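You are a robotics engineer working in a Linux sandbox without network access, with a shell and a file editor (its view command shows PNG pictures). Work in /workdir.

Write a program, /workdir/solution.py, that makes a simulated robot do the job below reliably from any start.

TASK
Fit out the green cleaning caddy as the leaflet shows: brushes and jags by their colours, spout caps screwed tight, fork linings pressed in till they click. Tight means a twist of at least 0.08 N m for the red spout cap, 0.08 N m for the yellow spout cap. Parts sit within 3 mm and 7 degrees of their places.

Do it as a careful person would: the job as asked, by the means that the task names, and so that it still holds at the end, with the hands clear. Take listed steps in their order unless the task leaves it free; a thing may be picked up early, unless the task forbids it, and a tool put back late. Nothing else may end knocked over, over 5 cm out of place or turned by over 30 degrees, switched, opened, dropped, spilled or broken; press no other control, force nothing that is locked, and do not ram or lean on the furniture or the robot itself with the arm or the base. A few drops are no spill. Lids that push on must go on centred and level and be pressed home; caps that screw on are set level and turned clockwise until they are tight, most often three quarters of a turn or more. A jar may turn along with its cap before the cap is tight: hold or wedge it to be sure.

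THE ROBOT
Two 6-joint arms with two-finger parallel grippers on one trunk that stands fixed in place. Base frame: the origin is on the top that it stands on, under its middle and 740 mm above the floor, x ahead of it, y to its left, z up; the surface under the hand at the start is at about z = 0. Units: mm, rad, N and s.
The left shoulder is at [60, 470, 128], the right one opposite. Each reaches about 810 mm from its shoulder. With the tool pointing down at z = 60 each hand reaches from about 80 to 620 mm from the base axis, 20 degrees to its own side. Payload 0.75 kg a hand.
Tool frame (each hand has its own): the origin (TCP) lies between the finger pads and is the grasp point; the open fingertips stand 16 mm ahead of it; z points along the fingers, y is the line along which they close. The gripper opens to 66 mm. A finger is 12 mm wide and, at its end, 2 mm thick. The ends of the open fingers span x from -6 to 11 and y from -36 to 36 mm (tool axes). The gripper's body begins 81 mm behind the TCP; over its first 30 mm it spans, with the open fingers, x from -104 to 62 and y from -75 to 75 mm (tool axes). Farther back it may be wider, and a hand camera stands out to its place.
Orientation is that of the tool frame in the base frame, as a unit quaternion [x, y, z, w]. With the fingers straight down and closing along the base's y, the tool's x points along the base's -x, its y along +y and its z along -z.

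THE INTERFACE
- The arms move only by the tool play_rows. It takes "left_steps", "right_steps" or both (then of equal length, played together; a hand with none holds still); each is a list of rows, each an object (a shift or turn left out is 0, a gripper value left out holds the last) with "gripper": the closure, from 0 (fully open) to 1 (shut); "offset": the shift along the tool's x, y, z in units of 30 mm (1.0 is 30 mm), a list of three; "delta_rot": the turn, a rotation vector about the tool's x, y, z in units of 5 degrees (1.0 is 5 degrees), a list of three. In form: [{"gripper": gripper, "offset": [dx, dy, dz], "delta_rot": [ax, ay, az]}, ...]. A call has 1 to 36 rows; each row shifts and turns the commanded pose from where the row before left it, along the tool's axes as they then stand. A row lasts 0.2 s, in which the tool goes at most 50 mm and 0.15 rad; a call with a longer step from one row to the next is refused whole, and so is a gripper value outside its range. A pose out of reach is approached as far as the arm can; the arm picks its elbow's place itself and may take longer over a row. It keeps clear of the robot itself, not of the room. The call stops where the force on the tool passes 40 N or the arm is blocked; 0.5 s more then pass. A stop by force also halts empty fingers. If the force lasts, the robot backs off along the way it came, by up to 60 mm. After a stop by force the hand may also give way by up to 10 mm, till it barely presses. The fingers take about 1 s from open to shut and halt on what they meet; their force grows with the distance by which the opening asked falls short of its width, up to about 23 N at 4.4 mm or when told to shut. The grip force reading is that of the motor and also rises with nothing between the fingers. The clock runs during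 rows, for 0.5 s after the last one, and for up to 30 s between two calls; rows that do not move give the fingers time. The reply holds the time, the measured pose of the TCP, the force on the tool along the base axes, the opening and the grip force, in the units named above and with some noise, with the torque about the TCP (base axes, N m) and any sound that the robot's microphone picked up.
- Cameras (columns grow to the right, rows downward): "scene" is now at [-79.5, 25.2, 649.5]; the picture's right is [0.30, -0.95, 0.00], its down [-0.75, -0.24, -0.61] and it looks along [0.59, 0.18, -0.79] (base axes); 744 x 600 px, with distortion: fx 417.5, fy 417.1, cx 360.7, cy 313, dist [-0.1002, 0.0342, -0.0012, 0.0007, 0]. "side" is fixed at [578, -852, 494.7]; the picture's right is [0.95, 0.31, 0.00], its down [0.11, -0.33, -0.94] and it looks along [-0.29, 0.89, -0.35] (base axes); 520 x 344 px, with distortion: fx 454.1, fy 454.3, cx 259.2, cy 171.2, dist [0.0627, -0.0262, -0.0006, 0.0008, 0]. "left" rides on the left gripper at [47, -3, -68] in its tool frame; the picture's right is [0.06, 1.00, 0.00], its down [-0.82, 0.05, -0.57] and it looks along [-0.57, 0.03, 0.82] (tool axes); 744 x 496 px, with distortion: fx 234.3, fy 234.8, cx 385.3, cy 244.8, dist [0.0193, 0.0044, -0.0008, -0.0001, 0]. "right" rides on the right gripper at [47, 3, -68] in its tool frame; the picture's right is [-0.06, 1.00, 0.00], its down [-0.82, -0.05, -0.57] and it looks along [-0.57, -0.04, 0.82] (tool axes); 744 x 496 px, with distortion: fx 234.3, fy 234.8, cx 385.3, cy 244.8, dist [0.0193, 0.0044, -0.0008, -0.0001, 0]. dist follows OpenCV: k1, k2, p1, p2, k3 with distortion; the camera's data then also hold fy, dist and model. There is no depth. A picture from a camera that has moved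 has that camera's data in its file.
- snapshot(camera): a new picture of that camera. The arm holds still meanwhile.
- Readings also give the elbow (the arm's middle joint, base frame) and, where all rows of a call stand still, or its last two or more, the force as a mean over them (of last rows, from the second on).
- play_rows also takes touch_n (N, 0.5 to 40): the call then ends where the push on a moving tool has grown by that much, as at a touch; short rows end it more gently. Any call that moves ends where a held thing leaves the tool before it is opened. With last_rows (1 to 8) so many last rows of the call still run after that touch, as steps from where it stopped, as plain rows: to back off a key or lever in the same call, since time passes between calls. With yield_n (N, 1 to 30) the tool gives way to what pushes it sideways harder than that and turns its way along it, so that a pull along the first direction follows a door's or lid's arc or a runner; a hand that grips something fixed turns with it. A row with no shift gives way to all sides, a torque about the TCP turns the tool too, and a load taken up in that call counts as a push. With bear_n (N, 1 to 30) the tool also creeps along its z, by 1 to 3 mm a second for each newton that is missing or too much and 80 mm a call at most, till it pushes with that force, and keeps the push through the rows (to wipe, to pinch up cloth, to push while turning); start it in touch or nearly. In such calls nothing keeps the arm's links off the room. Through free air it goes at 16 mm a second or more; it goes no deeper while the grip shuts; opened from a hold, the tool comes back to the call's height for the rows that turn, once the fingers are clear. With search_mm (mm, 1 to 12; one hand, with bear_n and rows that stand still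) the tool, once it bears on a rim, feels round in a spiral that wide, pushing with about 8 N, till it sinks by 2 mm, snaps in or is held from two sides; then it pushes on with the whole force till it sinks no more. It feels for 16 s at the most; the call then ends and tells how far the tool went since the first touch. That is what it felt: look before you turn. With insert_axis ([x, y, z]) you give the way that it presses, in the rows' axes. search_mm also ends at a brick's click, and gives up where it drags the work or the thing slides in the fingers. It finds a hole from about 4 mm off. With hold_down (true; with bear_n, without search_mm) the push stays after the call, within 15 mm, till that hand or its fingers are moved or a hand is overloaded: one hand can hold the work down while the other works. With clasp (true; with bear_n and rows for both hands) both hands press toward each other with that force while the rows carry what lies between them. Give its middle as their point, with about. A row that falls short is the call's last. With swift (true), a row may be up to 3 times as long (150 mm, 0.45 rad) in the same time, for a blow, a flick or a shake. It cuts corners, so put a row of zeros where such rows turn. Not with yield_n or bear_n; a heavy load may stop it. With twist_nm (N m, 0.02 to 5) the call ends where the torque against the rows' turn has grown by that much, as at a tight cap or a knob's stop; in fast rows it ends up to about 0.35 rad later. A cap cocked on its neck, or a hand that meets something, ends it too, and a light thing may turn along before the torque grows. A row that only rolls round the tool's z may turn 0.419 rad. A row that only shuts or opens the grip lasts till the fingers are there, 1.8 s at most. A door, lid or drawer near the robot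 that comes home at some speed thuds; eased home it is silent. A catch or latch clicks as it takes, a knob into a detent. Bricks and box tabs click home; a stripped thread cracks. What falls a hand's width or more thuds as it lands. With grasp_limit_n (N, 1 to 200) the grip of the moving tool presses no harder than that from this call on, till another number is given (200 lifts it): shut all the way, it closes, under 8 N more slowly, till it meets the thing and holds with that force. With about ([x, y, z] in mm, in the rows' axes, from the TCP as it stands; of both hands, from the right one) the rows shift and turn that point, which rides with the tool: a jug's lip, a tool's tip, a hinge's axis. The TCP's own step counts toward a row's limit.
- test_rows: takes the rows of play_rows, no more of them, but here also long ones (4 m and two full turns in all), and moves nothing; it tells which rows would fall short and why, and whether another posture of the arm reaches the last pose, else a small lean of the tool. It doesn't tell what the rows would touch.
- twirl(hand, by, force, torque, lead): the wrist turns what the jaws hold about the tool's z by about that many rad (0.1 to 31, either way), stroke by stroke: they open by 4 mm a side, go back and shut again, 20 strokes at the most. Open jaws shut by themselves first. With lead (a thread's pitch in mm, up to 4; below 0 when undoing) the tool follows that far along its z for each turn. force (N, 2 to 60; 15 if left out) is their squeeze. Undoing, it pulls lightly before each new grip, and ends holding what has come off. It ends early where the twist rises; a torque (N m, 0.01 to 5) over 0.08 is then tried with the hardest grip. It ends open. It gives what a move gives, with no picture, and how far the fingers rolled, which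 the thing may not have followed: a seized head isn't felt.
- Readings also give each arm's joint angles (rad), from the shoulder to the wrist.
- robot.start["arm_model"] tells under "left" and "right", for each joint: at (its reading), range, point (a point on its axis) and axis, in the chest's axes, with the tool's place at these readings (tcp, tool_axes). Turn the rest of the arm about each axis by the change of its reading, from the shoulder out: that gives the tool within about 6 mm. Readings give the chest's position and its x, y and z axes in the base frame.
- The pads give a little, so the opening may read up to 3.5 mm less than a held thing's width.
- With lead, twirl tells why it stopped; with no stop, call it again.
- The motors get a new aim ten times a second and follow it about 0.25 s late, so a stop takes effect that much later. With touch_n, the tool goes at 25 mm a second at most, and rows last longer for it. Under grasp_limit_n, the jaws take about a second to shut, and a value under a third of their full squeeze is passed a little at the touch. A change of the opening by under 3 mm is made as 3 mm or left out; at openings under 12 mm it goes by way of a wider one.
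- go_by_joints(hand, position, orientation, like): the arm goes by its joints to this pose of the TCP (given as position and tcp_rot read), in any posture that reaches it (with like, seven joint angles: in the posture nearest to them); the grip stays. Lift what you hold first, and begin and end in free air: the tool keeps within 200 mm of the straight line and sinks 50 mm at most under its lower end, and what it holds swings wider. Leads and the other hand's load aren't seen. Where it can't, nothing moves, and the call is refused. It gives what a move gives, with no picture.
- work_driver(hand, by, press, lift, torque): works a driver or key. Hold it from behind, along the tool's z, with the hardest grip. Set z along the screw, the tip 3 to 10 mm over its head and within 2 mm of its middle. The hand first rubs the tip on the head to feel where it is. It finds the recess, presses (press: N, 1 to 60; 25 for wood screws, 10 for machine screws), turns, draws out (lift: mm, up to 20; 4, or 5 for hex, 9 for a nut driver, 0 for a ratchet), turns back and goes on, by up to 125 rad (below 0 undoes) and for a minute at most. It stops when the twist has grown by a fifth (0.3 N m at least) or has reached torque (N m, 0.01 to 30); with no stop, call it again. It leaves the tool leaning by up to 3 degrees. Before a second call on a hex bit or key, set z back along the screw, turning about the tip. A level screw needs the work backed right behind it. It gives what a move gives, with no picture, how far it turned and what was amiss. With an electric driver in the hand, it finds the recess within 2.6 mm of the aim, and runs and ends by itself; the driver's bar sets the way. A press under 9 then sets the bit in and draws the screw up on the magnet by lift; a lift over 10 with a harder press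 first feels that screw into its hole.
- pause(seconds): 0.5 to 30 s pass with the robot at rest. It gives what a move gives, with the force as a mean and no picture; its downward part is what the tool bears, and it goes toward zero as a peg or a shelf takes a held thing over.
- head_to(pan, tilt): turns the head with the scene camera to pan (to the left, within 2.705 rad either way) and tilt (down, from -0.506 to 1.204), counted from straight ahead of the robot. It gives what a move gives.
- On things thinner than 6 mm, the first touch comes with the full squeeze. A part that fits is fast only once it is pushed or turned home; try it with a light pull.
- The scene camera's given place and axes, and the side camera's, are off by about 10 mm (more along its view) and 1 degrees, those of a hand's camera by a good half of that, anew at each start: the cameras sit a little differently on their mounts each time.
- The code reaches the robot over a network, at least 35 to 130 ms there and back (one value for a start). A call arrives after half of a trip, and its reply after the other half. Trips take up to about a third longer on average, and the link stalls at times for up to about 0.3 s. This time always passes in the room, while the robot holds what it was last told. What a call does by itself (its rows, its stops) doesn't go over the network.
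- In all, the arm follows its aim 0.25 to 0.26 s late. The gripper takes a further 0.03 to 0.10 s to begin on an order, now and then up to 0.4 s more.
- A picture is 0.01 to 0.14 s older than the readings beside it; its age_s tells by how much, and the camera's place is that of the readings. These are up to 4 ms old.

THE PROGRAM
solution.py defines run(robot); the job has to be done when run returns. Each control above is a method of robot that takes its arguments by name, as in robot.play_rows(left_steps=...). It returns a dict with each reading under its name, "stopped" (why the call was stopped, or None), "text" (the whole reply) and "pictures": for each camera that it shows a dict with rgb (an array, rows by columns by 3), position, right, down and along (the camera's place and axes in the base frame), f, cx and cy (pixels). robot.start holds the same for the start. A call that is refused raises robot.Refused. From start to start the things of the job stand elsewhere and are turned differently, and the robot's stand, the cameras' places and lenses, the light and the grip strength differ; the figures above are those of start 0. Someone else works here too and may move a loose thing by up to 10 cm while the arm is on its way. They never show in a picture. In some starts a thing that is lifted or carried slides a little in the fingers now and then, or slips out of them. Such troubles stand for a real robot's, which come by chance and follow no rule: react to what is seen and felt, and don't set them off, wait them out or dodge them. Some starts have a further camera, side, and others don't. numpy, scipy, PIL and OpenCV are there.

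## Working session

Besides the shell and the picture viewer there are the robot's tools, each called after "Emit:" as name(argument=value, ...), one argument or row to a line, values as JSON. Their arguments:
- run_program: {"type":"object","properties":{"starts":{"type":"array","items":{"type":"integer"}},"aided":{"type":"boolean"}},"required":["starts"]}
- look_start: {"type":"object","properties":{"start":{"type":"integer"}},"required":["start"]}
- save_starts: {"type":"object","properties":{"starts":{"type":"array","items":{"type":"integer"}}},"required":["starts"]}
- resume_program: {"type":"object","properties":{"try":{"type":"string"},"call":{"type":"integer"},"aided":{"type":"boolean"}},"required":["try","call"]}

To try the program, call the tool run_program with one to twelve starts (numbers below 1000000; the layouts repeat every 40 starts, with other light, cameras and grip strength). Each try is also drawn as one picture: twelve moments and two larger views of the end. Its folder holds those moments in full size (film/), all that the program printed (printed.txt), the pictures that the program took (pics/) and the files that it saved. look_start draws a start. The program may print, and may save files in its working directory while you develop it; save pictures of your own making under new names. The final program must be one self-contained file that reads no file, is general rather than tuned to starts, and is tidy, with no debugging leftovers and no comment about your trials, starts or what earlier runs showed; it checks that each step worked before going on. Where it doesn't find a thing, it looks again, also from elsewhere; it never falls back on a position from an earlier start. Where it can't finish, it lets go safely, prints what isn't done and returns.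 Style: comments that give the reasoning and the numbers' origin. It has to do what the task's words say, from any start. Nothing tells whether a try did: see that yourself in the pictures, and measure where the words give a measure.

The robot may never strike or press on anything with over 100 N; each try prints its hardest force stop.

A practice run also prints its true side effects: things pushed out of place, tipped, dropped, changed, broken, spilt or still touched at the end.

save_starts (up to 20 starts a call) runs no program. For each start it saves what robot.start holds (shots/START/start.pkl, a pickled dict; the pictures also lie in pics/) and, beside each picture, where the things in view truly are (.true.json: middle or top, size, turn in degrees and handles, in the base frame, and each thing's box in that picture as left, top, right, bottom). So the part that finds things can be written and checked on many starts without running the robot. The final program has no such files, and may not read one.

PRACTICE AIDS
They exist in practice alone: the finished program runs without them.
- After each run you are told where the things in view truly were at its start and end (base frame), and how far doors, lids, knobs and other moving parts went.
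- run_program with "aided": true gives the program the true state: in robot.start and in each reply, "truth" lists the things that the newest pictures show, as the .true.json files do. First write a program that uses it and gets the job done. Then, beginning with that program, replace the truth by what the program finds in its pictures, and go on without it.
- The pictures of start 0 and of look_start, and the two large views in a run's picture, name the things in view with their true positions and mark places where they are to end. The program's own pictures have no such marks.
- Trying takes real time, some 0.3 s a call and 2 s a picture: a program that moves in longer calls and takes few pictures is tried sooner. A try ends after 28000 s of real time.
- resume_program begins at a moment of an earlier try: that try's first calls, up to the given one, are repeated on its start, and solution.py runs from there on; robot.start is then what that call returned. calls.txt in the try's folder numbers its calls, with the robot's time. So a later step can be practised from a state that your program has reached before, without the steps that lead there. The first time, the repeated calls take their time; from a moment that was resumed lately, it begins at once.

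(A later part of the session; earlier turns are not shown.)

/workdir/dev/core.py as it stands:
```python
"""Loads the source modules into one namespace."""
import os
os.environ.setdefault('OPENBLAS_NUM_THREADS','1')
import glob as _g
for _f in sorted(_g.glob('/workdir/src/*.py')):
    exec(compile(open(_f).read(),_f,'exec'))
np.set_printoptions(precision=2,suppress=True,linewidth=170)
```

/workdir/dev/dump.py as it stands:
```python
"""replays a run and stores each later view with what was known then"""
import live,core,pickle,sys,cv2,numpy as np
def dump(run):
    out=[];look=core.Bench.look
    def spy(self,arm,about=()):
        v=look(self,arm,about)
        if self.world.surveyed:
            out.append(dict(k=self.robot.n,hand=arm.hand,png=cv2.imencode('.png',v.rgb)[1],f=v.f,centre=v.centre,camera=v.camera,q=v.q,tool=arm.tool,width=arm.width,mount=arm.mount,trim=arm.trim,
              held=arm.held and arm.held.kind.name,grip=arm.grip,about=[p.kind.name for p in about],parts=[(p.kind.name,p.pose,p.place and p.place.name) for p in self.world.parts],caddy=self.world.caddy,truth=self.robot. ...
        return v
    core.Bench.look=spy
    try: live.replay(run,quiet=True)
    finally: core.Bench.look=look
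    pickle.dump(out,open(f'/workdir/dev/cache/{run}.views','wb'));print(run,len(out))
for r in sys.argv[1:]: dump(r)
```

```bash
cd /workdir; cat src/50_arms.py src/80_bench.py
```

```text
# ======================================================================================
# One arm: its readings, its moves and its camera
# ======================================================================================


def pose_of(position, quaternion):
    T = shift(*position)
    T[:3, :3] = Rotation.from_quat(quaternion).as_matrix()
    return T


def eased(count):
    """Fractions of a move, row by row, that start and end gently."""
    speeds = np.minimum(np.minimum(np.arange(count), np.arange(count)[::-1]) + 1.0, 3)
    return np.cumsum(speeds) / speeds.sum()


class Arm:
    """Poses and joint angles handed to an Arm are true ones: it allows for the errors of its readings."""

    ROW_MM, ROW_RAD = 44.0, 0.13  # within a row's limits, with room for the lead
    MOST_ROWS = 36

    def __init__(self, robot, hand):
        self.robot, self.hand = robot, hand
        self.set_errors(np.zeros(14))
        self.bias = np.zeros(6)  # the lead that this arm has turned out to need beyond lead()
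        self.held, self.pinch = None, None  # the part in the fingers, and how they have it
        self.grip = self.taken = None  # its pose in the tool's frame: as last seen, and as it was taken or last slid
        self.adrift = True  # the motors' aim is not known exactly
        self.sounds = ""  # what the microphone has picked up during this arm's calls
        self.barred = []  # joint angles that the robot has refused to take
        self.read(robot.start)
        self.aim = forward(hand, self.q)
        self.told_mount = inv(self.aim) @ View(robot.start["pictures"][hand]).camera
        self.mount, self.mounted = self.told_mount, False

    def read(self, reply):
        """Takes the readings; the pose's digits sharpen the joint angles, which come in mrad."""
        self.reply = reply
        q = np.delete(reply[self.hand + "_joint angles"], 2) * JOINT_SIGNS[self.hand]
        told = pose_of(reply[self.hand + "_position"], reply[self.hand + "_tcp_rot"])
        weight = 0.0003 / np.array([0.08] * 3 + [0.0006] * 3)
        J = jacobian(self.hand, q) * weight[:, None]
        self.q = q + np.linalg.solve(J.T @ J + np.eye(6), J.T @ (difference(told, forward(self.hand, q)) * weight))
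        self.width = reply[self.hand + "_grip_width"]
        self.force = np.array(reply[self.hand + "_contact_force"])

    def set_errors(self, errors):
        """The joints' zero errors, the shift and tilt of the arm's foot, and the shift of its hand."""
        foot = shift(*SHOULDER[self.hand])
        self.offset, self.base, self.tip = errors[:6], foot @ step(np.r_[errors[6:11], 0]) @ inv(foot), shift(*errors[11:])
        self.trim = np.eye(4)  # what is left of the errors in the posture of the latest picture

    def forward(self, joints):
        return self.base @ forward(self.hand, joints) @ self.tip @ self.trim

    def inverse(self, tool):
        return inverse(self.hand, inv(self.base) @ tool @ inv(self.tip @ self.trim))

    @property
    def joints(self):
        return self.q + self.offset

    @property
    def tool(self):
        return self.forward(self.joints)

    def camera(self, q):
        return self.forward(q + self.offset) @ self.mount

    def call(self, control, **arguments):
        reply = getattr(self.robot, control)(**arguments)
        self.read(reply)
        self.sounds += reply.get("heard") or ""
        if reply["stopped"] or "out of reach" in reply["text"]:
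            self.aim, self.adrift = forward(self.hand, self.q), True  # a stop leaves the arm aiming about where it is
        return reply

    def rows(self, rows, **options):
        return self.call("play_rows", **{self.hand + "_steps": rows}, **options)

    def play(self, aims, still=0, **options):
        """Takes the motors' aim through these poses; returns the last reply."""
        rows, passed, start = [], [], self.aim
        for aim in aims:
            v = unstep(inv(self.aim) @ aim)
            count = int(max(np.linalg.norm(v[:3]) / 49, np.linalg.norm(v[3:]) / 0.148)) + 1
            for k in range(count):
                row = unstep(inv(step(v * k / count)) @ step(v * (k + 1) / count))
                rows.append({"offset": (row[:3] / 30).tolist(), "delta_rot": (row[3:] / (5 * DEG)).tolist()})
            passed += [aim] * count
            self.aim = aim
        passed += [self.aim] * still
        rows += [{} for _ in range(still)]
        for first in range(0, len(rows), self.MOST_ROWS):
            batch = rows[first:first + self.MOST_ROWS]
            # A row that falls short would put all later rows off course, so longer moves are tested first.
            verdict = self.robot.test_rows(**{self.hand + "_steps": batch})["text"] if len(batch) > 4 else ""
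            if "fall short" in verdict:
                note("SHORT", verdict)  # DEV
                self.barred.append(inverse(self.hand, passed[first + int(re.search(r"row (\d+)", verdict).group(1)) - 1]) + self.offset)
                self.aim, self.adrift = passed[first - 1] if first else start, True
                raise Setback("the arm can't go that way")
            reply = self.rows(batch, **options)
            if reply["stopped"]:
                break
        return reply

    def follow(self, path, learn=0.4, **options):
        """Moves through true joint angles, one set a row, and takes a share of its miss into the bias."""
        aims, last, heading = [], self.joints, np.zeros(6)
        for q in path:
            heading = np.clip(heading + (q - last) / 0.002, -1, 1)
            aims.append(forward(self.hand, q - self.offset + lead(q, heading) + self.bias))
            last = q
        reply = self.play(aims, **options)
        if not reply["stopped"]:
            self.bias = np.clip(self.bias + learn * np.clip(last - self.joints, -0.012, 0.012), -0.03, 0.03)
        return reply

    def paced(self, path, row_mm):
        """Joint angles row by row along a finely given path."""
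        tools = forward(self.hand, path)
        turned = np.einsum("nij,nij->n", tools[1:, :3, :3], tools[:-1, :3, :3])
        cost = np.maximum(np.linalg.norm(np.diff(tools[:, :3, 3], axis=0), axis=1) / row_mm,
                          np.arccos(np.clip((turned - 1) / 2, -1, 1)) / (self.ROW_RAD * min(1, row_mm / 15)))
        run = np.r_[0, np.cumsum(cost + 1e-9)]
        count = int(np.ceil(run[-1] + min(2, run[-1])))
        return np.array([np.interp(eased(count) * run[-1], run, joint) for joint in path.T]).T

    def line(self, target, row_mm=20.0, **options):
        """Moves the tool straight to a pose."""
        here = self.tool
        way = difference(target, here)
        path = self.inverse(np.array([nudged(here, way * s) for s in np.linspace(0, 1, 25)]))
        if np.isnan(path).any():
            raise Setback("a pose is out of reach")
        return self.follow(self.paced(path, row_mm), **options)

    def travel(self, stops):
        """Moves through sets of joint angles, easing off at each."""
        legs = [self.paced(np.linspace(a, b, 30), self.ROW_MM) for a, b in zip(stops, stops[1:])]
        return self.follow(np.vstack(legs))

    def settle(self, target, within=1.0, point=(0, 0, 0), tries=4):
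        """Repeats a short move until a point of the tool has come that close to where it belongs."""
        for _ in range(tries):
            if np.linalg.norm(apply(self.tool, point) - apply(target, point)) < within:
                return
            self.follow([self.inverse(target)], still=1)

    def approach(self, target, touch_n):
        """Moves straight to a pose among other things, gently, with a pause to correct the aim."""
        way = difference(target, self.tool)
        reply = self.line(nudged(target, -way * min(1, 8 / np.linalg.norm(way[:3]))), 5, touch_n=touch_n)
        return reply if reply["stopped"] else self.line(target, 3, touch_n=touch_n)

    def wipe(self, tools):
        """Moves through poses, one a row, whatever stands in the way: the soft joints give about 1 mm for each newton."""
        path = self.inverse(np.array(tools))
        if np.isnan(path).any():
            raise Setback("a pose is out of reach")
        self.follow(path, learn=0)

    def yielding(self, point):
        """How a point of the tool gives way for each mm that a push from below lifts it."""
        levers = np.array([apply(self.forward(self.joints + change), point) for change in np.eye(6) / 1000]) - apply(self.tool, point)
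        way = levers.T @ (levers[:, 2] / JOINT_STIFFNESS)
        return way / way[2]

    def press(self, force, **options):
        """Bears straight down, whichever way the tool leans."""
        reply = self.rows([{}] * 6, bear_n=force, insert_axis=(-self.tool[2, :3]).tolist(), **options)
        self.adrift = True
        return reply

    def anchor(self):
        """Has the arm stay where it is, pushing on nothing. Rows only add to the aim, so it drifts after stops."""
        self.aim, self.adrift = forward(self.hand, self.q + lead(self.q, 0) + self.bias), False
        self.call("go_by_joints", hand=self.hand, position=self.aim[:3, 3].tolist(),
                  orientation=Rotation.from_matrix(self.aim[:3, :3]).as_quat().tolist(),
                  like=np.insert(self.q * JOINT_SIGNS[self.hand], 2, 0).tolist())

    def open_to(self, width, **options):
        return self.rows([{"gripper": float(np.clip(1 - width / FULL_OPENING, 0, 1))}], **options)

    def look(self):
        """A picture from the hand's camera, placed where that camera truly is."""
        view = View(self.robot.snapshot(camera=self.hand)["pictures"][self.hand])
        q = inverse(self.hand, view.camera @ inv(self.told_mount))
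        if np.abs(q - self.q).max() < 0.05:
            self.q = q  # the picture's pose is newer and finer than the last readings
        self.trim = np.eye(4)
        view.arm, view.q, view.camera = self, self.q, self.camera(self.q)
        view.blockers = [(fingers(round(self.width)), inv(self.mount))]
        return view

    def calibrate_mount(self, view):
        """Finds how the camera sits on the hand from the outline of the open fingers."""
        solid = finger_lines(FULL_OPENING)
        view.camera, view.blockers = self.told_mount, []
        outline = Outline(view, solid, np.eye(4), limit=80)
        brightness = np.log(cv2.GaussianBlur(view.rgb.astype(np.float32).mean(2), (0, 0), 1.5) + 10)
        points, best = apply(inv(view.camera), outline.points), np.zeros(3)
        for pitch, count in (((2, 2, 3), 8), ((0.7, 0.7, 1), 3)):
            grid = best + np.array(list(itertools.product(range(-count, count + 1), repeat=3))) * pitch
            uv = view.pixels(points - grid[:, None])
            inner, outer = (view.sample(uv + side * outline.across, brightness) for side in (4, -4))
            best = grid[np.clip(inner - outer, -0.7, 0.7).mean(1).argmin()]  # dark inside, light outside
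        view.camera = camera = view.camera @ shift(*best)
        fit = Fit([view], solid, lambda x: camera @ step(x) @ inv(camera), [3] * 3 + [0.01] * 3, reaches=(8, 6, 4, 3))
        note("mount", "%.2f" % fit.support, unstep(inv(self.told_mount) @ inv(fit.pose) @ camera))  # DEV
        if fit.support > 0.55:
            self.mount, self.mounted = inv(fit.pose) @ camera, True
        view.camera, view.blockers = self.tool @ self.mount, [(fingers(round(self.width)), inv(self.mount))]
# ======================================================================================
# Moving the hands about and looking over the bench
# ======================================================================================

def raised(pose, height):
    return shift(0, 0, height) @ pose


def backed_off(tool):
    return tool @ shift(0, 0, -STANDOFF)


class Bench:
    # Spots (caddy frame) whose pictures together cover the mat and the table round it.
    SPOTS = [(60, -330), (230, -320), (-140, -300), (-150, -80), (130, -80), (130, 80), (-150, 150), (0, 310), (150, 350), (0, 0)]

    def __init__(self, robot):
        self.robot = robot
        self.arms = {hand: Arm(robot, hand) for hand in HANDS}
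        self.world = None

    def go(self, arm, target):
        """Takes a hand to a pose by a clear way, with the other one out of it."""
        for other in self.arms.values():
            if other is not arm:
                self.rest(other)
        self.travel(arm, target)

    def rest(self, arm):
        home = shift(300, 0.9 * SHOULDER[arm.hand][1] - 20, 270) @ DOWN
        if apart(arm.tool, home)[0] > 90:
            self.travel(arm, home)

    def travel(self, arm, target):
        if arm.adrift:
            arm.anchor()
        body = gripper(round(arm.width))
        if arm.held:
            body = Solid(body.pieces + arm.held.kind.solid.moved(arm.grip).pieces)
        reply = arm.travel(route(self.world, arm, target, body))
        self.check_hold(arm)
        if reply["stopped"]:
            raise Setback("the arm was stopped on its way")

    def check_hold(self, arm):
        """The fingers run together when a part leaves them."""
        if arm.held and arm.width < max(0.5 * arm.pinch.width, arm.pinch.width - 12):
            part, arm.held = arm.held, None
            part.last_seen = np.r_[arm.tool[:2, 3], MAT]
            raise Setback(f"the {part.kind.name} slipped out of the fingers")

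    def look(self, arm, about=()):
        """A picture, and all that it tells about the arm, what it holds and the parts other than these."""
        view = self.world.prepare(arm.look())
        if self.world.surveyed:
            carried = [(arm.held.kind.solid, arm.tool @ arm.grip)] if arm.held else []
            self.world.survey.trim(view, [thing for thing in self.world.things() if thing[0] is not CADDY] + carried)
            if arm.held:
                self.world.refit_grip(view)
            self.world.review(view, about)
        return view

    def look_at(self, target, distance, eyes=(), hands=HANDS, about=()):
        """A picture of a spot, by whichever hand has the best view unlike those from these eyes."""
        choices = [(cost + 3 * sum(angle_between(eye - target, used - target) < 30 * DEG for used in eyes), arm, tool)
                   for arm in map(self.arms.get, hands) for cost, tool, eye in viewpoints(self.world, arm, target, distance, about)]
        if not choices:
            return None
        _, arm, tool = min(choices, key=lambda choice: choice[0])
        self.go(arm, tool)
        if not arm.held and arm.width < FULL_OPENING - 3:
            arm.open_to(FULL_OPENING)
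        return self.look(arm, about)

    def survey(self):
        """Finds the caddy, calibrates both arms on it and finds the parts."""
        caddy = find_caddy(self.robot.start["pictures"]["scene"])
        for pan in (0.3, 0.8, -0.2, -0.7, 0.3):
            if caddy is None:
                self.robot.head_to(pan=pan, tilt=0.95)
                caddy = find_caddy(self.robot.snapshot(camera="scene")["pictures"]["scene"])
        if caddy is None:
            raise Setback("the caddy is nowhere to be seen")
        world = self.world = World(Survey(self.arms, caddy), list(leaflet()))
        views = [view for arm in self.arms.values() for view in self.calibrate(arm)]
        for view in self.sweep(170, []):
            world.survey.sight(view)
            views.append(view)
        for view in views:
            view.camera = view.arm.camera(view.q)
            world.prepare(view)
        note("survey", len(world.survey.sightings), pose_text(truth_caddy() @ inv(world.caddy)))  # DEV
        world.detect(views, world.parts)
        eyes = [view.eye for view in views]
        for view in self.sweep(120, eyes) if world.lost() else ():
            views = views[-15:] + [view]
            world.detect([view], world.lost())
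            if not world.lost():
                break
        world.detect(views, world.lost())
        world.surveyed = True

    def calibrate(self, arm):
        """Views the caddy from postures that differ as much as they can, until six views have told."""
        survey, views, used = self.world.survey, [], []
        corners = apply(self.world.caddy, CADDY.corners[::3])
        tools = np.array([tool for y in (-330, -220, -110, 0, 110) for distance in (130, 200)
                          for cost, tool, _ in viewpoints(self.world, arm, apply(self.world.caddy, (0, y, DECK)), distance) if cost < 6])
        seen = np.einsum("nij,kj->nki", inv(tools @ arm.mount), np.c_[corners, np.ones(len(corners))])
        in_picture = ((np.abs(seen[..., 0]) < 1.4 * seen[..., 2]) & (np.abs(seen[..., 1] + 0.3 * seen[..., 2]) < 0.65 * seen[..., 2])).mean(1)
        costs = 6 * (1 - in_picture) + np.linalg.norm(seen[..., :3], axis=2).mean(1) / 80 + posture_cost(arm, tools)
        q = arm.inverse(tools)
        for _ in range(10):
            novelty = np.min([np.linalg.norm((q - other) * (1, 1, 1, 1.5, 1.5, 0.6), axis=1) for other in used], axis=0) if used else 0
            k = np.argmin(costs + 0.2 * np.abs(q - arm.joints).max(1) - 2 * np.minimum(novelty, 1.3) + (0 if used else 8 * tools[:, 2, 2]))
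            self.go(arm, tools[k])
            views.append(arm.look())
            if not arm.mounted:
                arm.calibrate_mount(views[-1])
            used.append(q[k])
            survey.sight(views[-1])
            if survey.count(arm) == 6:
                return views
        raise Setback(f"the {arm.hand} hand's camera can't make out the caddy")

    def sweep(self, distance, eyes, spots=None):
        """Pictures of the whole bench, one by one, taken from other sides than these eyes."""
        for spot in spots or self.SPOTS:
            view = self.look_at(apply(self.world.caddy, (*spot, 30)), distance, eyes)
            if view:
                eyes.append(view.eye)
                yield view

    def find(self, part):
        """Looks for a lost part: round where it was last, then further and further off."""
        last, eyes, views = apply(inv(self.world.caddy), part.last_seen)[:2], [], []
        spots = [last, last] + sorted(self.SPOTS, key=lambda spot: np.linalg.norm(last - spot))
        for view in itertools.chain(self.sweep(170, eyes, spots), self.sweep(110, eyes, spots)):
            views = views[-3:] + [view]
            self.world.detect(views, self.world.lost())
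            if part.pose is not None:
                return
        raise Setback(f"the {part.kind.name} can't be found")
```

```bash
cd /workdir; cat src/70_planning.py src/47_kinds.py
```

```text
# ======================================================================================
# Planning: where to look from, how to get there, and which grasps take a part to its place
# ======================================================================================

STANDOFF = 45.0  # the fingers come at a part, and leave it, along their own axis from this far


def posture_cost(arm, tools):
    """Zero for easy postures; it rises toward full stretch, a tight fold and a straight wrist."""
    q = arm.inverse(tools)
    with np.errstate(invalid="ignore"):
        usable = in_range(arm.hand, q, 0.07) & (q[..., 2] > 0.42) & (q[..., 2] < 2.85) & (np.abs(q[..., 3]) < 2.2) & (q[..., 4] > 0.3)
    cost = 3 * np.maximum(0, np.abs(q[..., 2] - 1.65) - 0.75) + 3 * np.maximum(0, 0.6 - q[..., 4])
    return np.where(usable, cost, np.inf)


def arm_gaps(world, arm, q):
    """How far the elbow and the forearm, as balls of 45 mm radius, keep from the room and from barred postures."""
    elbow, wrist, _ = chain(arm.hand, q)
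    bulge = elbow + 65 * unit(elbow - wrist)  # the upper arm stands out behind the elbow
    balls = apply(arm.base, np.linspace(bulge, wrist, 5).reshape(-1, 3))
    gaps = np.min([solid.distance(apply(inv(pose), balls)) for solid, pose in world.room()], axis=0)
    barred = [300 * np.abs(q - refused).max(1) - 25 for refused in arm.barred]
    return np.min([gaps.reshape(5, -1).min(0) - 45] + barred, axis=0)


def within_reach(hand, tool):
    """The pose, drawn in toward the shoulder if the arm would have to stretch out for it."""
    wrist = tool[:3, 3] - HAND * tool[:3, 2] - SHOULDER[hand]
    out = np.hypot(*wrist[:2])
    most = np.sqrt(max(580 ** 2 - wrist[2] ** 2, 1))
    return shift(*(wrist[:2] * min(0, most / out - 1))) @ tool


def route(world, arm, target, body, without=()):
    """Joint angles to pass through so that the body gets to the target well clear of everything.

    The stops to choose from are a few ways out of each end, up and back, and then random ones.
    The shortest route through them is tested, its first blocked leg struck out, and so on. Near
    its ends, a route may be as tight as those ends are. If it can, it also passes above all that
    may have been moved since it was last seen.
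    """
    obstacles, wanted = world.hazards(without), 14.0 if world.surveyed else 25.0
    ends = np.array([arm.joints, arm.inverse(target)])
    if np.isnan(ends).any():
        raise Setback("a pose is out of reach")
    end_tools = arm.forward(ends)
    end_gaps = body.gaps(end_tools, obstacles, wanted)
    end_needs = np.minimum(0.7 * end_gaps, end_gaps - 1)
    levers = np.array([450, 450, 400, 300, 300, 120])  # mm that the hand moves per rad of each joint

    def lowest(tools):
        return (tools[:, 2, :3] @ body.corners.T).min(1) + tools[:, 2, 3]

    def clear(q, slack):
        tools = arm.forward(q)
        from_ends = (np.abs(tools[:, None, :3] - end_tools[:, :3]) @ (100, 100, 100, 1)).sum(2)
        need = np.minimum(wanted - slack, (end_needs + (0.08 - 0.006 * slack) * from_ends).min(1))
        climbed = lowest(end_tools) - 8 + 0.7 * np.maximum(0, np.linalg.norm(tools[:, None, :2, 3] - end_tools[:, :2, 3], axis=2) - 20)
        high = (slack > 0) | (lowest(tools) > np.minimum(110, climbed.min(1)))
        return high & (np.minimum(body.gaps(tools, obstacles, wanted), arm_gaps(world, arm, q)) >= need)

    def usable(q):
        q = q[in_range(arm.hand, q, 0.05) & (q[:, 2] > 0.35) & (q[:, 4] > 0.25)]
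        return q[clear(q, 0.1)] if len(q) else q

    ways_out = [within_reach(arm.hand, shift(0, 0, up) @ tool @ shift(0, 0, -back)) for tool in end_tools
                for up, back in ((35, 0), (0, 50), (80, 0), (30, 110), (140, 0), (210, 30))]
    ways_out = arm.inverse(np.array(ways_out))
    ways_out[:, 4] = np.minimum(ways_out[:, 4], JOINT_RANGE[arm.hand][4, 1] - 0.1)
    stops, random = np.vstack([ends, usable(ways_out)]), np.random.default_rng(0)
    for slack in (0, 0.1, 0.1, 3, 6, 9):
        lengths = np.abs((stops[:, None] - stops) * levers).max(2)
        weights, passed = lengths + 30, set()
        for _ in range(25 + len(stops)):
            before = dijkstra(weights, indices=1, return_predecessors=True)[1]
            if before[0] < 0:
                break
            path = [0]
            while path[-1] != 1:
                path.append(before[path[-1]])
            for a, b in sorted(set(zip(path, path[1:])) - passed, key=min):
                if not clear(np.linspace(stops[a], stops[b], int(lengths[a, b] / 14) + 2), slack).all():
                    weights[a, b] = weights[b, a] = np.inf
                    break
                passed.add((a, b))
            else:
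                return list(stops[path])
        mixed = np.take_along_axis(stops, random.integers(len(stops), size=(40, 6)), 0)
        stops = np.vstack([stops, usable(mixed + random.normal(size=(40, 6)) * 70 / levers)[:14]])
    raise Setback("there is no clear way")


def viewpoints(world, arm, target, distance, without=()):
    """Clear poses that have the target that far ahead of the open fingers, with their costs and eyes."""
    leans = [np.zeros(3)] + [rot_z(k * np.pi / 4)[:3, 0] * lean * DEG for k in range(8) for lean in (22, 45)]
    tools = np.array([shift(*target) @ turn(lean) @ rot_z(k * np.pi / 4) @ DOWN @ shift(0.2 * distance, 0, -distance)
                      for lean in leans for k in range(8)])
    costs = posture_cost(arm, tools) + 1.5 * (1 + tools[:, 2, 2])
    tools, costs = tools[np.isfinite(costs)], costs[np.isfinite(costs)]
    if not len(tools):
        return []
    q, eyes = arm.inverse(tools), (tools @ arm.mount)[:, :3, 3]
    costs += 0.25 * np.abs(q - arm.joints).max(1)
    clear = np.minimum(gripper(FULL_OPENING).gaps(tools, world.hazards(), 30), arm_gaps(world, arm, q)) > 26
    probes = np.add(target, np.vstack([np.eye(3), -np.eye(3)[:2]]) * 8)
    others = world.things(without) + world.room()
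    return [(cost + 4 * (1 - in_sight(eye, probes, others, 0).mean()), tool, eye)
            for cost, tool, eye in zip(costs[clear], tools[clear], eyes[clear])]


Pick = collections.namedtuple("Pick", "cost arm grasp tool opening twisted")


class Plan:
    """The cheapest chain of grasps from wherever a part lies to its place.

    The left arm does the fitting, since only it can stand upright over all of the caddy. A part
    beyond its reach, or lying so that no one grasp suits both ends, is first put down on a free
    spot. With no place given, any free spot will do.
    """

    EXTRA_MOVE = 3.5
    RELEASE = 10.0  # how much wider than the part the fingers open to let go

    def __init__(self, world, arms, part, place=None, goal=None):
        self.world, self.arms, self.part, self.kind, self.place, self.goal = world, arms, part, part.kind, place, goal
        self.origin = part.middle
        self.shunned = []  # tool poses that have been tried in vain
        self.to_goal = self.fitting_costs(self.kind.grasps)[0]

    def holds(self, poses, grasps, tilt):
        """Tool poses, from above and with the closing line near level, and their pose, grasp and turn."""
        turned, held = poses[:, None] @ self.kind.turns, np.array([grasp.tool for grasp in grasps])
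        up = np.einsum("ptj,gjk->pgtk", turned[..., 2, :3], held[:, :3, :3])  # the vertical in the tool's axes
        p, g, t = np.nonzero((up[..., 2] < -0.45) & (np.abs(up[..., 1]) < tilt))
        return turned[p, t] @ held[g], p, g, t

    def tool_costs(self, arm, tools, openings, rise, without=()):
        """The cost of each pose with the way to it along the fingers and the way up from it."""
        back, up = tools @ shift(0, 0, -STANDOFF), shift(0, 0, rise) @ tools
        costs = posture_cost(arm, np.array([tools, back, up])).max(0) + 1.2 * (1 + tools[:, 2, 2]) + 3 * tools[:, 2, 1] ** 2
        gaps = np.where(np.isfinite(costs), 12.0, 0.0)
        if gaps.any():
            gaps[gaps > 0] = np.minimum(12, arm_gaps(self.world, arm, arm.inverse(tools[gaps > 0])))
        things = self.world.things([self.part, *without]) + self.world.room()
        # The fingers may come closer to the ground than to other things: a touch does no harm.
        checks = (tools, self.world.ground(), 3.5), (tools, things, 1), ((tools + back) / 2, things, 0), (back, things, 0), (up, things, 0)
        for opening in np.unique(openings):
            for poses, obstacles, bonus in checks:
                alive = (gaps > 2.5) & (openings == opening)
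                gaps[alive] = np.minimum(gaps[alive], gripper(opening).gaps(poses[alive], obstacles, 12) + bonus)
        return np.where(gaps > 2.5, costs + ((12 - gaps) / 6) ** 2, np.inf)

    def costs(self, hand, poses, grasps, rise, tilt):
        """What it costs to put the part at each pose by each grasp, and its best symmetric turn there."""
        tools, p, g, t = self.holds(poses, grasps, tilt)
        openings = np.array([min(FULL_OPENING, grasp.pinch.width + self.RELEASE) for grasp in grasps])
        costs = np.full((len(poses), len(grasps), len(self.kind.turns)), np.inf)
        costs[p, g, t] = self.tool_costs(self.arms[hand], tools, openings[g], rise)
        return costs.min(2), costs.argmin(2)

    def fitting_costs(self, grasps):
        if self.place is None:
            return np.full(len(grasps), np.inf), None
        (costs,), (turns,) = self.costs("left", self.goal[None], grasps, self.place.depth + 12, 0.4)
        for k, grasp in enumerate(grasps):
            lean = angle_between(grasp.tool[:3, 2], -EZ)
            blind = max(0, grasp.tool[2, 0])  # the foot leans away from the camera, behind the part
            blind += self.kind.solid.distance((grasp.tool @ self.arms["left"].mount)[:3, 3]) < 30  # the part covers the lens
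            costs[k] += grasp.pinch.cost + lean + 2 * blind
            if self.place.fix == "screw" and (lean > 6 * DEG or grasp.pinch.pad[0] != 0):
                costs[k] = np.inf
        return costs, turns

    def spots(self):
        """A few free, level spots: some that both arms reach easily, and some near the part."""
        xy = np.mgrid[90:480:20, -220:660:20].reshape(2, -1).T.astype(float)
        radius = self.kind.solid.radius
        rim = ring(radius + 10, 0, sides=8)[:, :2]
        levels = self.world.level((xy[:, None] + np.r_[rim, rim * 0.5]).reshape(-1, 2)).reshape(len(xy), -1)
        level = levels.max(1)
        on_table = TABLE.distance(apply(inv(self.world.caddy), np.c_[xy, np.zeros(len(xy))]) * (1.2, 1.2, 0) - 30 * EZ) < 0
        good = (levels.min(1) > level - 0.5) & (level > -1) & (level < MAT + 1) & on_table
        xy, level = xy[good], level[good]
        free = np.min([solid.distance(apply(inv(pose), np.c_[xy, level + 15]))
                       for solid, pose in self.world.things([self.part]) + self.world.room()], axis=0) - radius
        reach = np.array([np.linalg.norm(xy - SHOULDER[hand][:2], axis=1) for hand in HANDS])
        crowding = np.where(free > 12, 3 * np.maximum(0, 70 - free), np.inf)
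        near = 0.3 * np.linalg.norm(xy - self.origin[:2], axis=1) + 2 * np.maximum(0, np.abs(reach[0] - 370) - 110)
        spots = []
        for cost, count in ((2 * reach.max(0) + crowding, 3), (near + crowding, 2)):
            for _ in range(count):
                for taken, _ in spots:
                    cost = np.where(np.linalg.norm(xy - taken, axis=1) < 60, np.inf, cost)
                if np.isfinite(cost).any():
                    spots.append((xy[cost.argmin()], level[cost.argmin()]))
        return spots

    def parking(self):
        """Poses to put the part down in, the cost from each on, and the cost from each grasp on."""
        poses = np.array([self.kind.laid(orientation, *spot) for spot in self.spots()
                          for park in self.kind.parks for orientation in self.kind.yawed(park)]).reshape(-1, 4, 4)
        pinches = np.array([grasp.pinch.cost for grasp in self.kind.grasps])
        costs = {hand: self.costs(hand, poses, self.kind.grasps, 20, 0.2)[0] + pinches / 2 for hand in HANDS}
        onward = {"left": self.to_goal, "right": np.full(len(pinches), np.inf)}
        values = self.EXTRA_MOVE * (poses[:, 2, 2] < 0.9)
        for _ in range(4 if self.place else 1):  # a part upside down and out of reach takes that many moves
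            if self.place:
                values = self.EXTRA_MOVE + np.min([(costs[hand] + onward[hand]).min(1) for hand in HANDS], axis=0)
            onward = {hand: np.minimum(onward[hand], (costs[hand] + values[:, None]).min(0, initial=np.inf)) for hand in HANDS}
        return poses, values, onward

    def picks(self, twist, spare, extra, without):
        """The ways to take the part with the jaws that much wider than it, and turned about the vertical."""
        pose, grasps = self.part.pose, self.kind.grasps
        tools, _, g, _ = self.holds(pose[None], grasps, 0.75)
        pivots = tools @ shift(3, 0, 10)
        tools = rot_z(twist) @ tools
        tools[:, :3, 3] += (pivots - rot_z(twist) @ pivots)[:, :3, 3]
        openings = np.array([min(FULL_OPENING, grasp.pinch.width + spare) for grasp in grasps])[g]
        for opening in np.unique(openings) if twist else ():
            blocked = (openings == opening) & (gripper(opening).gaps(tools, [(self.kind.solid, pose)], 3) < 2.5)
            tools, g, openings = tools[~blocked], g[~blocked], openings[~blocked]
        for arm in self.arms.values():
            costs = self.tool_costs(arm, tools, openings, self.world.sunk(self.part) + 18, without) + extra
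            for k in np.flatnonzero(np.isfinite(costs)):
                cost = costs[k] + grasps[g[k]].pinch.cost / 2 + 0.08 * abs(arm.inverse(tools[k])[5])
                cost += 2.0 * sum(tools[k, :3, :3].ravel() @ tried[:3, :3].ravel() > 2.8 for tried in self.shunned)
                yield g[k], Pick(cost, arm, grasps[g[k]], tools[k], openings[k], twist != 0)

    def pick(self, keep=None, without=()):
        """The best way to take the part from where it is now, or None; `keep` is the way under way.

        Where it is tight the jaws open less, or come askew and swing the part round as they shut.
        """
        variants = [(0, self.kind.spare, 0), (0, 9, 0.8)]
        best, best_cost = None, np.inf
        for variant in variants:
            if best_cost < variant[2] + self.to_goal.min():
                break
            for k, pick in sorted(self.picks(*variant, without), key=lambda pair: pair[1].cost + self.to_goal[pair[0]]):
                cost = pick.cost - 1.0 * (keep is not None and pick.tool[:3, :3].ravel() @ keep.tool[:3, :3].ravel() > 2.95)
                onward = self.to_goal[k] if pick.arm.hand == "left" else np.inf
                if self.place is None or min(cost + onward, best_cost) > cost + self.EXTRA_MOVE + self.to_goal.min():
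                    onward = self.parking[2][pick.arm.hand][k]
                if cost + onward < best_cost:
                    best, best_cost = pick, cost + onward
        return best and best._replace(cost=best_cost)

    def hindrance(self):
        """A loose neighbour that has to be moved aside before the part can be taken, if that helps."""
        loose = [part for part in self.world.parts if part is not self.part and part.pose is not None and part.place is None
                 and self.world.sunk(part) < MAT + 1 and np.linalg.norm(part.middle - self.part.middle) < 150]
        loose.sort(key=lambda part: np.linalg.norm(part.middle - self.part.middle))
        for group in [[part] for part in loose] + [loose] * (len(loose) > 1):
            if self.pick(without=group):
                return group[0]
        return None

    def destination(self, arm, grasp, may_fit=True):
        """Where to take the part, held as it is: (pose, whether that is its place)."""
        (fitting,), turns = self.fitting_costs([grasp]) if arm.hand == "left" and may_fit else ([np.inf], None)
        if not fitting <= self.EXTRA_MOVE + self.to_goal.min() < np.inf:
            poses, values, _ = self.parking
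            costs, parked_turns = self.costs(arm.hand, poses, [grasp], 20, 0.35)
            totals = costs[:, 0] + np.minimum(values, 100)
            if totals.min(initial=np.inf) < fitting:
                k = totals.argmin()
                return poses[k] @ self.kind.turns[parked_turns[k, 0]], False
        if not np.isfinite(fitting):
            raise Setback(f"there is nowhere to put the {self.kind.name}")
        return self.goal @ self.kind.turns[turns[0]], True
# ======================================================================================
# The kinds of part: how they can lie, how they can be held, and where each one belongs
# ======================================================================================

ROUND = 24  # a round part counts as having this many equal turns
UPRIGHT, ON_SIDE, UPSIDE_DOWN, FLAT = np.eye(4), rot_y(90 * DEG), rot_y(180 * DEG), rot_x(90 * DEG)

# The pads meet a part at `point`, closing along `axis`. `pad` is the spot of the pads that
# lies there, in the tool's frame; they carry best at their middle, 6 mm from their ends.
Pinch = collections.namedtuple("Pinch", "point axis width cost pad", defaults=(0.0, (3, 0, 10)))


class Kind:
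    """`rests` are the ways it may be found, and `parks` those in which it is safe to put it down.

    `key` is the colour that gives it away; it may stand `sunk` deep in one of the holders' `sockets`.
    """

    def __init__(self, name, solid, symmetry, key, parks, rests, pinches, sockets=(), sunk=0.0, spare=22.0):
        self.name, self.solid, self.key, self.sockets, self.sunk, self.spare = name, solid, key, sockets, sunk, spare
        self.parks, self.rests, self.pinches = parks, parks + rests, pinches
        self.turns = np.array([rot_z(2 * np.pi * k / symmetry) for k in range(symmetry)])

    def yawed(self, rest):
        """The rest at every 15 degrees of yaw that makes a difference."""
        count = ROUND // len(self.turns) if abs(rest[2, 2]) > 0.99 else ROUND
        return [rot_z(2 * np.pi * k / ROUND) @ rest for k in range(count)]

    def laid(self, orientation, xy, level):
        """The pose with this orientation that has its middle over xy and rests on a level."""
        middle = apply(orientation, self.solid.centre)
        foot = apply(orientation, self.solid.corners)[:, 2].min()
        return shift(xy[0] - middle[0], xy[1] - middle[1], level - foot) @ orientation

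    def spun_like(self, pose, other):
        """The pose turned about the part's own axis, as far as its symmetry allows, to be most like another."""
        M, pitch = pose[:3, :3].T @ other[:3, :3], 2 * np.pi / len(self.turns)
        angle = np.arctan2(M[1, 0] - M[0, 1], M[0, 0] + M[1, 1])
        return pose @ rot_z(angle if len(self.turns) == ROUND else round(angle / pitch) * pitch)

    def key_area(self):
        """The key colour's area in a picture: on average a body shows a quarter of its surface."""
        keyed = self.solid.skin[2] == COLOURS.index(self.key)
        return keyed.sum() / 600 * sum(piece.hull.area for piece in self.solid.pieces) / 4

    def key_heights(self):
        """How high over its support the key colour may show; heights close together count as one."""
        points, _, colours = self.solid.skin
        keyed = points[colours == COLOURS.index(self.key)]
        heights = sorted(np.percentile(apply(self.laid(rest, (0, 0), 0), keyed)[:, 2], 65) for rest in self.rests)
        return heights[:1] + heights[-1:] if heights[-1] - heights[0] > 20 else [np.mean(heights)]

    def grasps(self):
        """Pinches from every 15 degrees round the closing line that leave the hand clear of the part."""
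        grasps = []
        for pinch in self.pinches:
            across = turn(swing(EY, pinch.axis)) @ DOWN
            flips = (0, np.pi) if len(self.turns) == 1 or pinch.axis[2] else (0,)  # else a turn of the part does it
            tools = np.array([shift(*pinch.point) @ across @ rot_y(lean) @ rot_z(flip) @ inv(shift(*pinch.pad))
                              for lean in np.arange(24) * 15 * DEG for flip in flips])
            clear = gripper(pinch.width + 4).gaps(tools, [(self.solid, np.eye(4))], 5) > 0.7
            grasps += [Grasp(tool, pinch) for tool in tools[clear]]
        return grasps


Grasp = collections.namedtuple("Grasp", "tool pinch")  # the tool's pose in the part's frame


def bottle_kind(name, colour, key, half, shoulder, top, label_half, bands):
    pinches = [Pinch((0, 0, shoulder * 0.5), EY, 2 * half), Pinch((0, 0, shoulder * 0.75), EY, 2 * half, 0.2),
               Pinch((0, 0, 12), EY, 2 * half, 2.0), Pinch((0, 0, shoulder - 8), EY, 2 * half, 1.5)]
    pinches += [Pinch((0, 0, top - 6), rot_z(angle * DEG)[:3, 1], 19.4, 3.0) for angle in (0, 30, 60)]
    return Kind(name, bottle_shape(colour, half, shoulder, top, label_half, bands), 4, key, [UPRIGHT, ON_SIDE], [], pinches)


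def cap_kind(colour):
    # The second pinch has the cap on the tool's own axis, so that a roll of the wrist screws it.
    pinches = [Pinch((0, 0, 9), EY, 26.7), Pinch((0, 0, 10), EY, 26.7, 0.1, (0, 0, 10))]
    return Kind(colour + " cap", cap_shape(colour), ROUND, colour, [UPRIGHT, ON_SIDE], [rot_y(117 * DEG)], pinches)


def rod_kind(colour, name, head, solid):
    pinches = [Pinch((0, 0, 21.5), EY, 9.0, 0.0, (3, 0, 12)), Pinch((0, 0, 45), EY, 2 * head, 2.0, (3, 0, 13))]
    return Kind(f"{colour} {name}", solid, ROUND, colour, [rot_y(88 * DEG)], [], pinches, RACK_SOCKETS, 14, spare=14)


BLOCK = Kind("tip block", block_shape(), 1, "yellow", [UPRIGHT, FLAT, inv(FLAT)], [ON_SIDE, inv(ON_SIDE), UPSIDE_DOWN],
             [Pinch((0, 0, 32), EX, 56), Pinch((0, 0, 20), EX, 56, 0.3), Pinch((0, 0, 20), EZ, 40, 0.3),
              Pinch((0, 26, 32), EX, 56, 4.0), Pinch((0, -26, 32), EX, 56, 4.0)])
GUIDE = Kind("brass guide", guide_shape(), ROUND, "brass", [UPRIGHT, rot_y(102 * DEG)], [rot_y(87 * DEG)],
             [Pinch((0, 0, 11), EY, 19.6), Pinch((0, 0, 14), EY, 19.6, 2.0, (3, 0, 14))])
TIN = Kind("patch tin", tin_shape(), ROUND, "blue", [UPRIGHT, ON_SIDE], [UPSIDE_DOWN],
           [Pinch((0, 0, 24), EY, 50.2), Pinch((0, 0, 15), EY, 50, 0.2)])
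JAGS = {colour: rod_kind(colour, "jag", head, rod_shape(colour, 2, 36.4, head, 53, 57, "brass"))
        for colour, head in (("red", 2.5), ("yellow", 3.2), ("blue", 4.4))}
BRUSHES = {colour: rod_kind(colour, "brush", head, rod_shape(colour, 0.9, 32, head, 73.5, 75, "copper"))
           for colour, head in (("red", 2.7), ("yellow", 3.5), ("blue", 4.3))}
SOLVENT = bottle_kind("solvent bottle", "brown", "brown", 22, 72.8, 86, 17, (("pale", 30.8, 49.9), ("red", 49.9, 56)))
OIL = bottle_kind("oil bottle", "pale", "yellow", 17, 66.3, 80, 13, (("yellow", 46.8, 51.5),))
RED_CAP, YELLOW_CAP = cap_kind("red"), cap_kind("yellow")
HANDLE = Kind("rod handle", handle_shape(), ROUND, "walnut", [ON_SIDE], [],
              [Pinch((0, 0, 69), EY, 24), Pinch((0, 0, 85), EY, 24, 0.6)], [HANDLE_SOCKET], 22)
FORK = Kind("fork", fork_shape(), 2, "black", [FLAT], [UPRIGHT],
            [Pinch((0, 0, z), EY, 16, (z - 62) / 40) for z in (62, 76, 83, 90)] + [Pinch((0, 0, 70), EX, 54, 1.0)],
            FORK_SOCKETS, 23)
LINING = Kind("fork lining", lining_shape(), 2, "orange", [UPRIGHT, FLAT], [ON_SIDE, UPSIDE_DOWN],
              [Pinch((0, 0, 14), EY, 25), Pinch((0, 0, 21), EX, 50.2), Pinch((0, 0, 32), EX, 50.2, 0.6)])

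# A place is a pose in its host's frame. The host is the caddy (None) or the part in an earlier
# place, and `depth` is how far the part travels in it.
Place = collections.namedtuple("Place", "name kind host pose depth fix", defaults=(None,))


def leaflet():
    """The places in the leaflet's order."""
    yield Place("tip block", BLOCK, None, shift(-32, 75, DECK - 20), 20)
    yield Place("brass guide", GUIDE, None, shift(42, 45, DECK), PIN_TOP - DECK)
    yield Place("patch tin", TIN, None, shift(-36, -28, DECK - 14), 14)
    for row, kinds in ((-15, JAGS), (15, BRUSHES)):
        for y, colour in ((35, "red"), (0, "yellow"), (-35, "blue")):
            yield Place(kinds[colour].name, kinds[colour], "tip block", shift(row, y, 26.2), 13.8)
    yield Place("solvent bottle", SOLVENT, None, shift(38, -40, DECK - 24), 24)
    yield Place("oil bottle", OIL, None, shift(-30, -102, DECK - 24), 24)
    yield Place("red cap", RED_CAP, "solvent bottle", shift(0, 0, 78.8), 7.2, "screw")
    yield Place("yellow cap", YELLOW_CAP, "oil bottle", shift(0, 0, 72.8), 7.2, "screw")
    yield Place("rod handle", HANDLE, None, shift(42, 105, DECK - 22), 22)
    for name, y in (("left fork", 162), ("right fork", -162)):
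        yield Place(name, FORK, None, shift(0, y, END_TOP - 42), 42)
    for side in ("left", "right"):
        yield Place(side + " lining", LINING, side + " fork", shift(0, 0, 100), 31.4, "click")
```

```bash
cd /workdir; cat dev/dump2.py dev/x3.py dev/hooks.py dev/live.py; cd dev; (for s in 40 49; do timeout 500 python3 dump2.py 016_start$s 2>&1 | tail -2; done)
```

```text
import x3,sys,runpy
runpy.run_path('dump.py')
"""insertion trials with injected errors"""
from core import *
import core,json,random
N={}
plain=Job.insert
def insert(self,arm,place,pose):
    rnd=random.Random(core.START[0])
    self.go(arm,raised(pose,place.depth+self.HOVER)@inv(arm.grip))
    for k in range(N.get(place.name,5)):
        a=rnd.uniform(0,6.28);e=2.0*np.array([np.cos(a),np.sin(a),rnd.uniform(-.5,.5)]);n0=self.robot.n
        target=shift(*e)@self.sight_place(arm,place)
        arm.line(raised(target,place.depth+4),4);arm.settle(raised(target,place.depth+4),0.8,arm.grip[:3,3],2)
        ok=self.feel_in(arm,place,target);o2=self.shortfall(arm,place)
        self.sight_place(arm,place);o3=self.shortfall(arm,place)
        core.note('TRIAL',place.name.replace(' ','_'),'OK' if ok else 'no',self.robot.n-n0,'e %.1f %.1f %.1f'%tuple(e),core.vtext(o2),core.vtext(o3),'F',np.round(arm.force))
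        arm.line(raised(arm.tool,place.depth+self.HOVER-o2[2]),6,learn=0);self.check_hold(arm)
    plain(self,arm,place,pose)
Job.insert=insert
N.update({'tip block':2,'left fork':4,'right fork':4,'solvent bottle':2,'oil bottle':2,'brass guide':10,'left lining':3,'right lining':3})
"""Logging hooks for the DEV lines."""
import time as _time, json as _json, glob as _glob, os as _os, re as _re
ROBOT=[None]; TRUE0=[]; SURVEY=[None]
def note(*a):
    if ROBOT[0] is not None: ROBOT[0].note('%5.0f'%_time.process_time(),*a)
def pose_text(T): return '(%.1f,%.1f,%.1f t%.1f a%d y%.1f)'%(*T[:3,3],np.degrees(np.arccos(min(1,abs(T[2,2])))),np.degrees(np.arctan2(T[1,2],T[0,2])),np.degrees(np.arctan2(-T[0,1],T[1,1])))
_NAMES={'three colour tip block':'tip block','patch tin':'patch tin','brass rod guide':'brass guide','wooden rod handle':'rod handle','caddy fork':'fork','orange fork lining':'fork lining','square solvent bottle':'solvent bottle','square oil bottle':'oil bottle','red spout cap':'red cap','yellow spout cap':'yellow cap'}
for _c in('red','yellow','blue'): _NAMES[_c+' bore brush']=_c+' brush';_NAMES[_c+' patch jag']=_c+' jag'
def load_truth(s):
    TRUE0[:]=[t for f in _glob.glob(f'/workdir/shots/{s%40}/pics/*.true.json') for t in _json.load(open(f))['things']]
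def truth_caddy():
    return shift(310,190+min(t['centre'][1] for t in TRUE0 if t['name']=='caddy fork')-425,0)
_init=Survey.__init__
def _spy(self,*a):
    _init(self,*a);SURVEY[0]=self
Survey.__init__=_spy
def to_true(T): return truth_caddy()@inv(SURVEY[0].caddy)@T
def show(part,m):
    if m.pose is None: return 'none'
    T=to_true(m.pose);c=apply(T,part.kind.solid.centre);T[:3,3]=c;s=pose_text(T)+' lean'*int(m.lean>.1)+' DOWN'*int(m.pose[2,2]<-.7)
    L=[t for t in list(getattr(ROBOT[0],'truth',None) or [])+TRUE0 if _NAMES.get(t['name'])==part.kind.name]
    if L:
        t=min(L,key=lambda t:np.linalg.norm(c-t['centre']));d=c-t['centre']
        s+=(' err %.1f,%.1f,%.1f t%d'%(*d,t['tilt'])) if np.linalg.norm(d)<30 else ' FAR'
    return s
def grip_text(arm,grip):
    pad=shift(*arm.pinch.pad);v=unstep(inv(pad)@grip@inv(arm.taken)@pad)
    return '[%.1f %.1f %.1f | %.1f %.1f %.1f]'%(*v[:3],*np.degrees(v[3:]))
def vtext(v): return '[%.1f %.1f %.1f | %.1f %.1f %.1f]'%(*v[:3],*np.degrees(v[3:]))
def chosen_places(places):
    try: only=_json.load(open('/workdir/dev/only.json')).get(str(START[0]))
    except Exception: only=None
    return [p for p in places if not only or any(o in p.name for o in only)]
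START=[0]
from core import *
import core,rec,os,re,traceback
exec(open('/workdir/dev/hooks.py').read(),core.__dict__)
def go(robot,start):
    core.ROBOT[0]=robot;core.load_truth(start);core.START[0]=start
    try: core.run(robot)
    except Exception as e:
        robot.note('CRASH',traceback.format_exc());print('CRASH',repr(e)[:100])
def live(robot):
    go(rec.Rec(robot),int(re.search(r'start(\d+)',os.getcwd()).group(1)))
VIEWS={}
def replay(run,upto=10**9,quiet=False):
    r=rec.Replay(run,upto);r.quiet=quiet;core.ROBOT[0]=r;core.START[0]=int(re.search(r"start(\d+)",run).group(1));core.load_truth(core.START[0]);job=core.Job(r)
    VIEWS.clear();look=core.Arm.look
    def spy(self):
        v=look(self);VIEWS[r.n]=v;return v
    core.Arm.look=spy
    try: job.run()
    except r.End: pass
    except core.Setback as e: print('Setback',e)
    finally: core.Arm.look=look
    return job
Setback there is nowhere to put the blue jag
016_start40 26
Setback there is nowhere to put the yellow jag
016_start49 43
```

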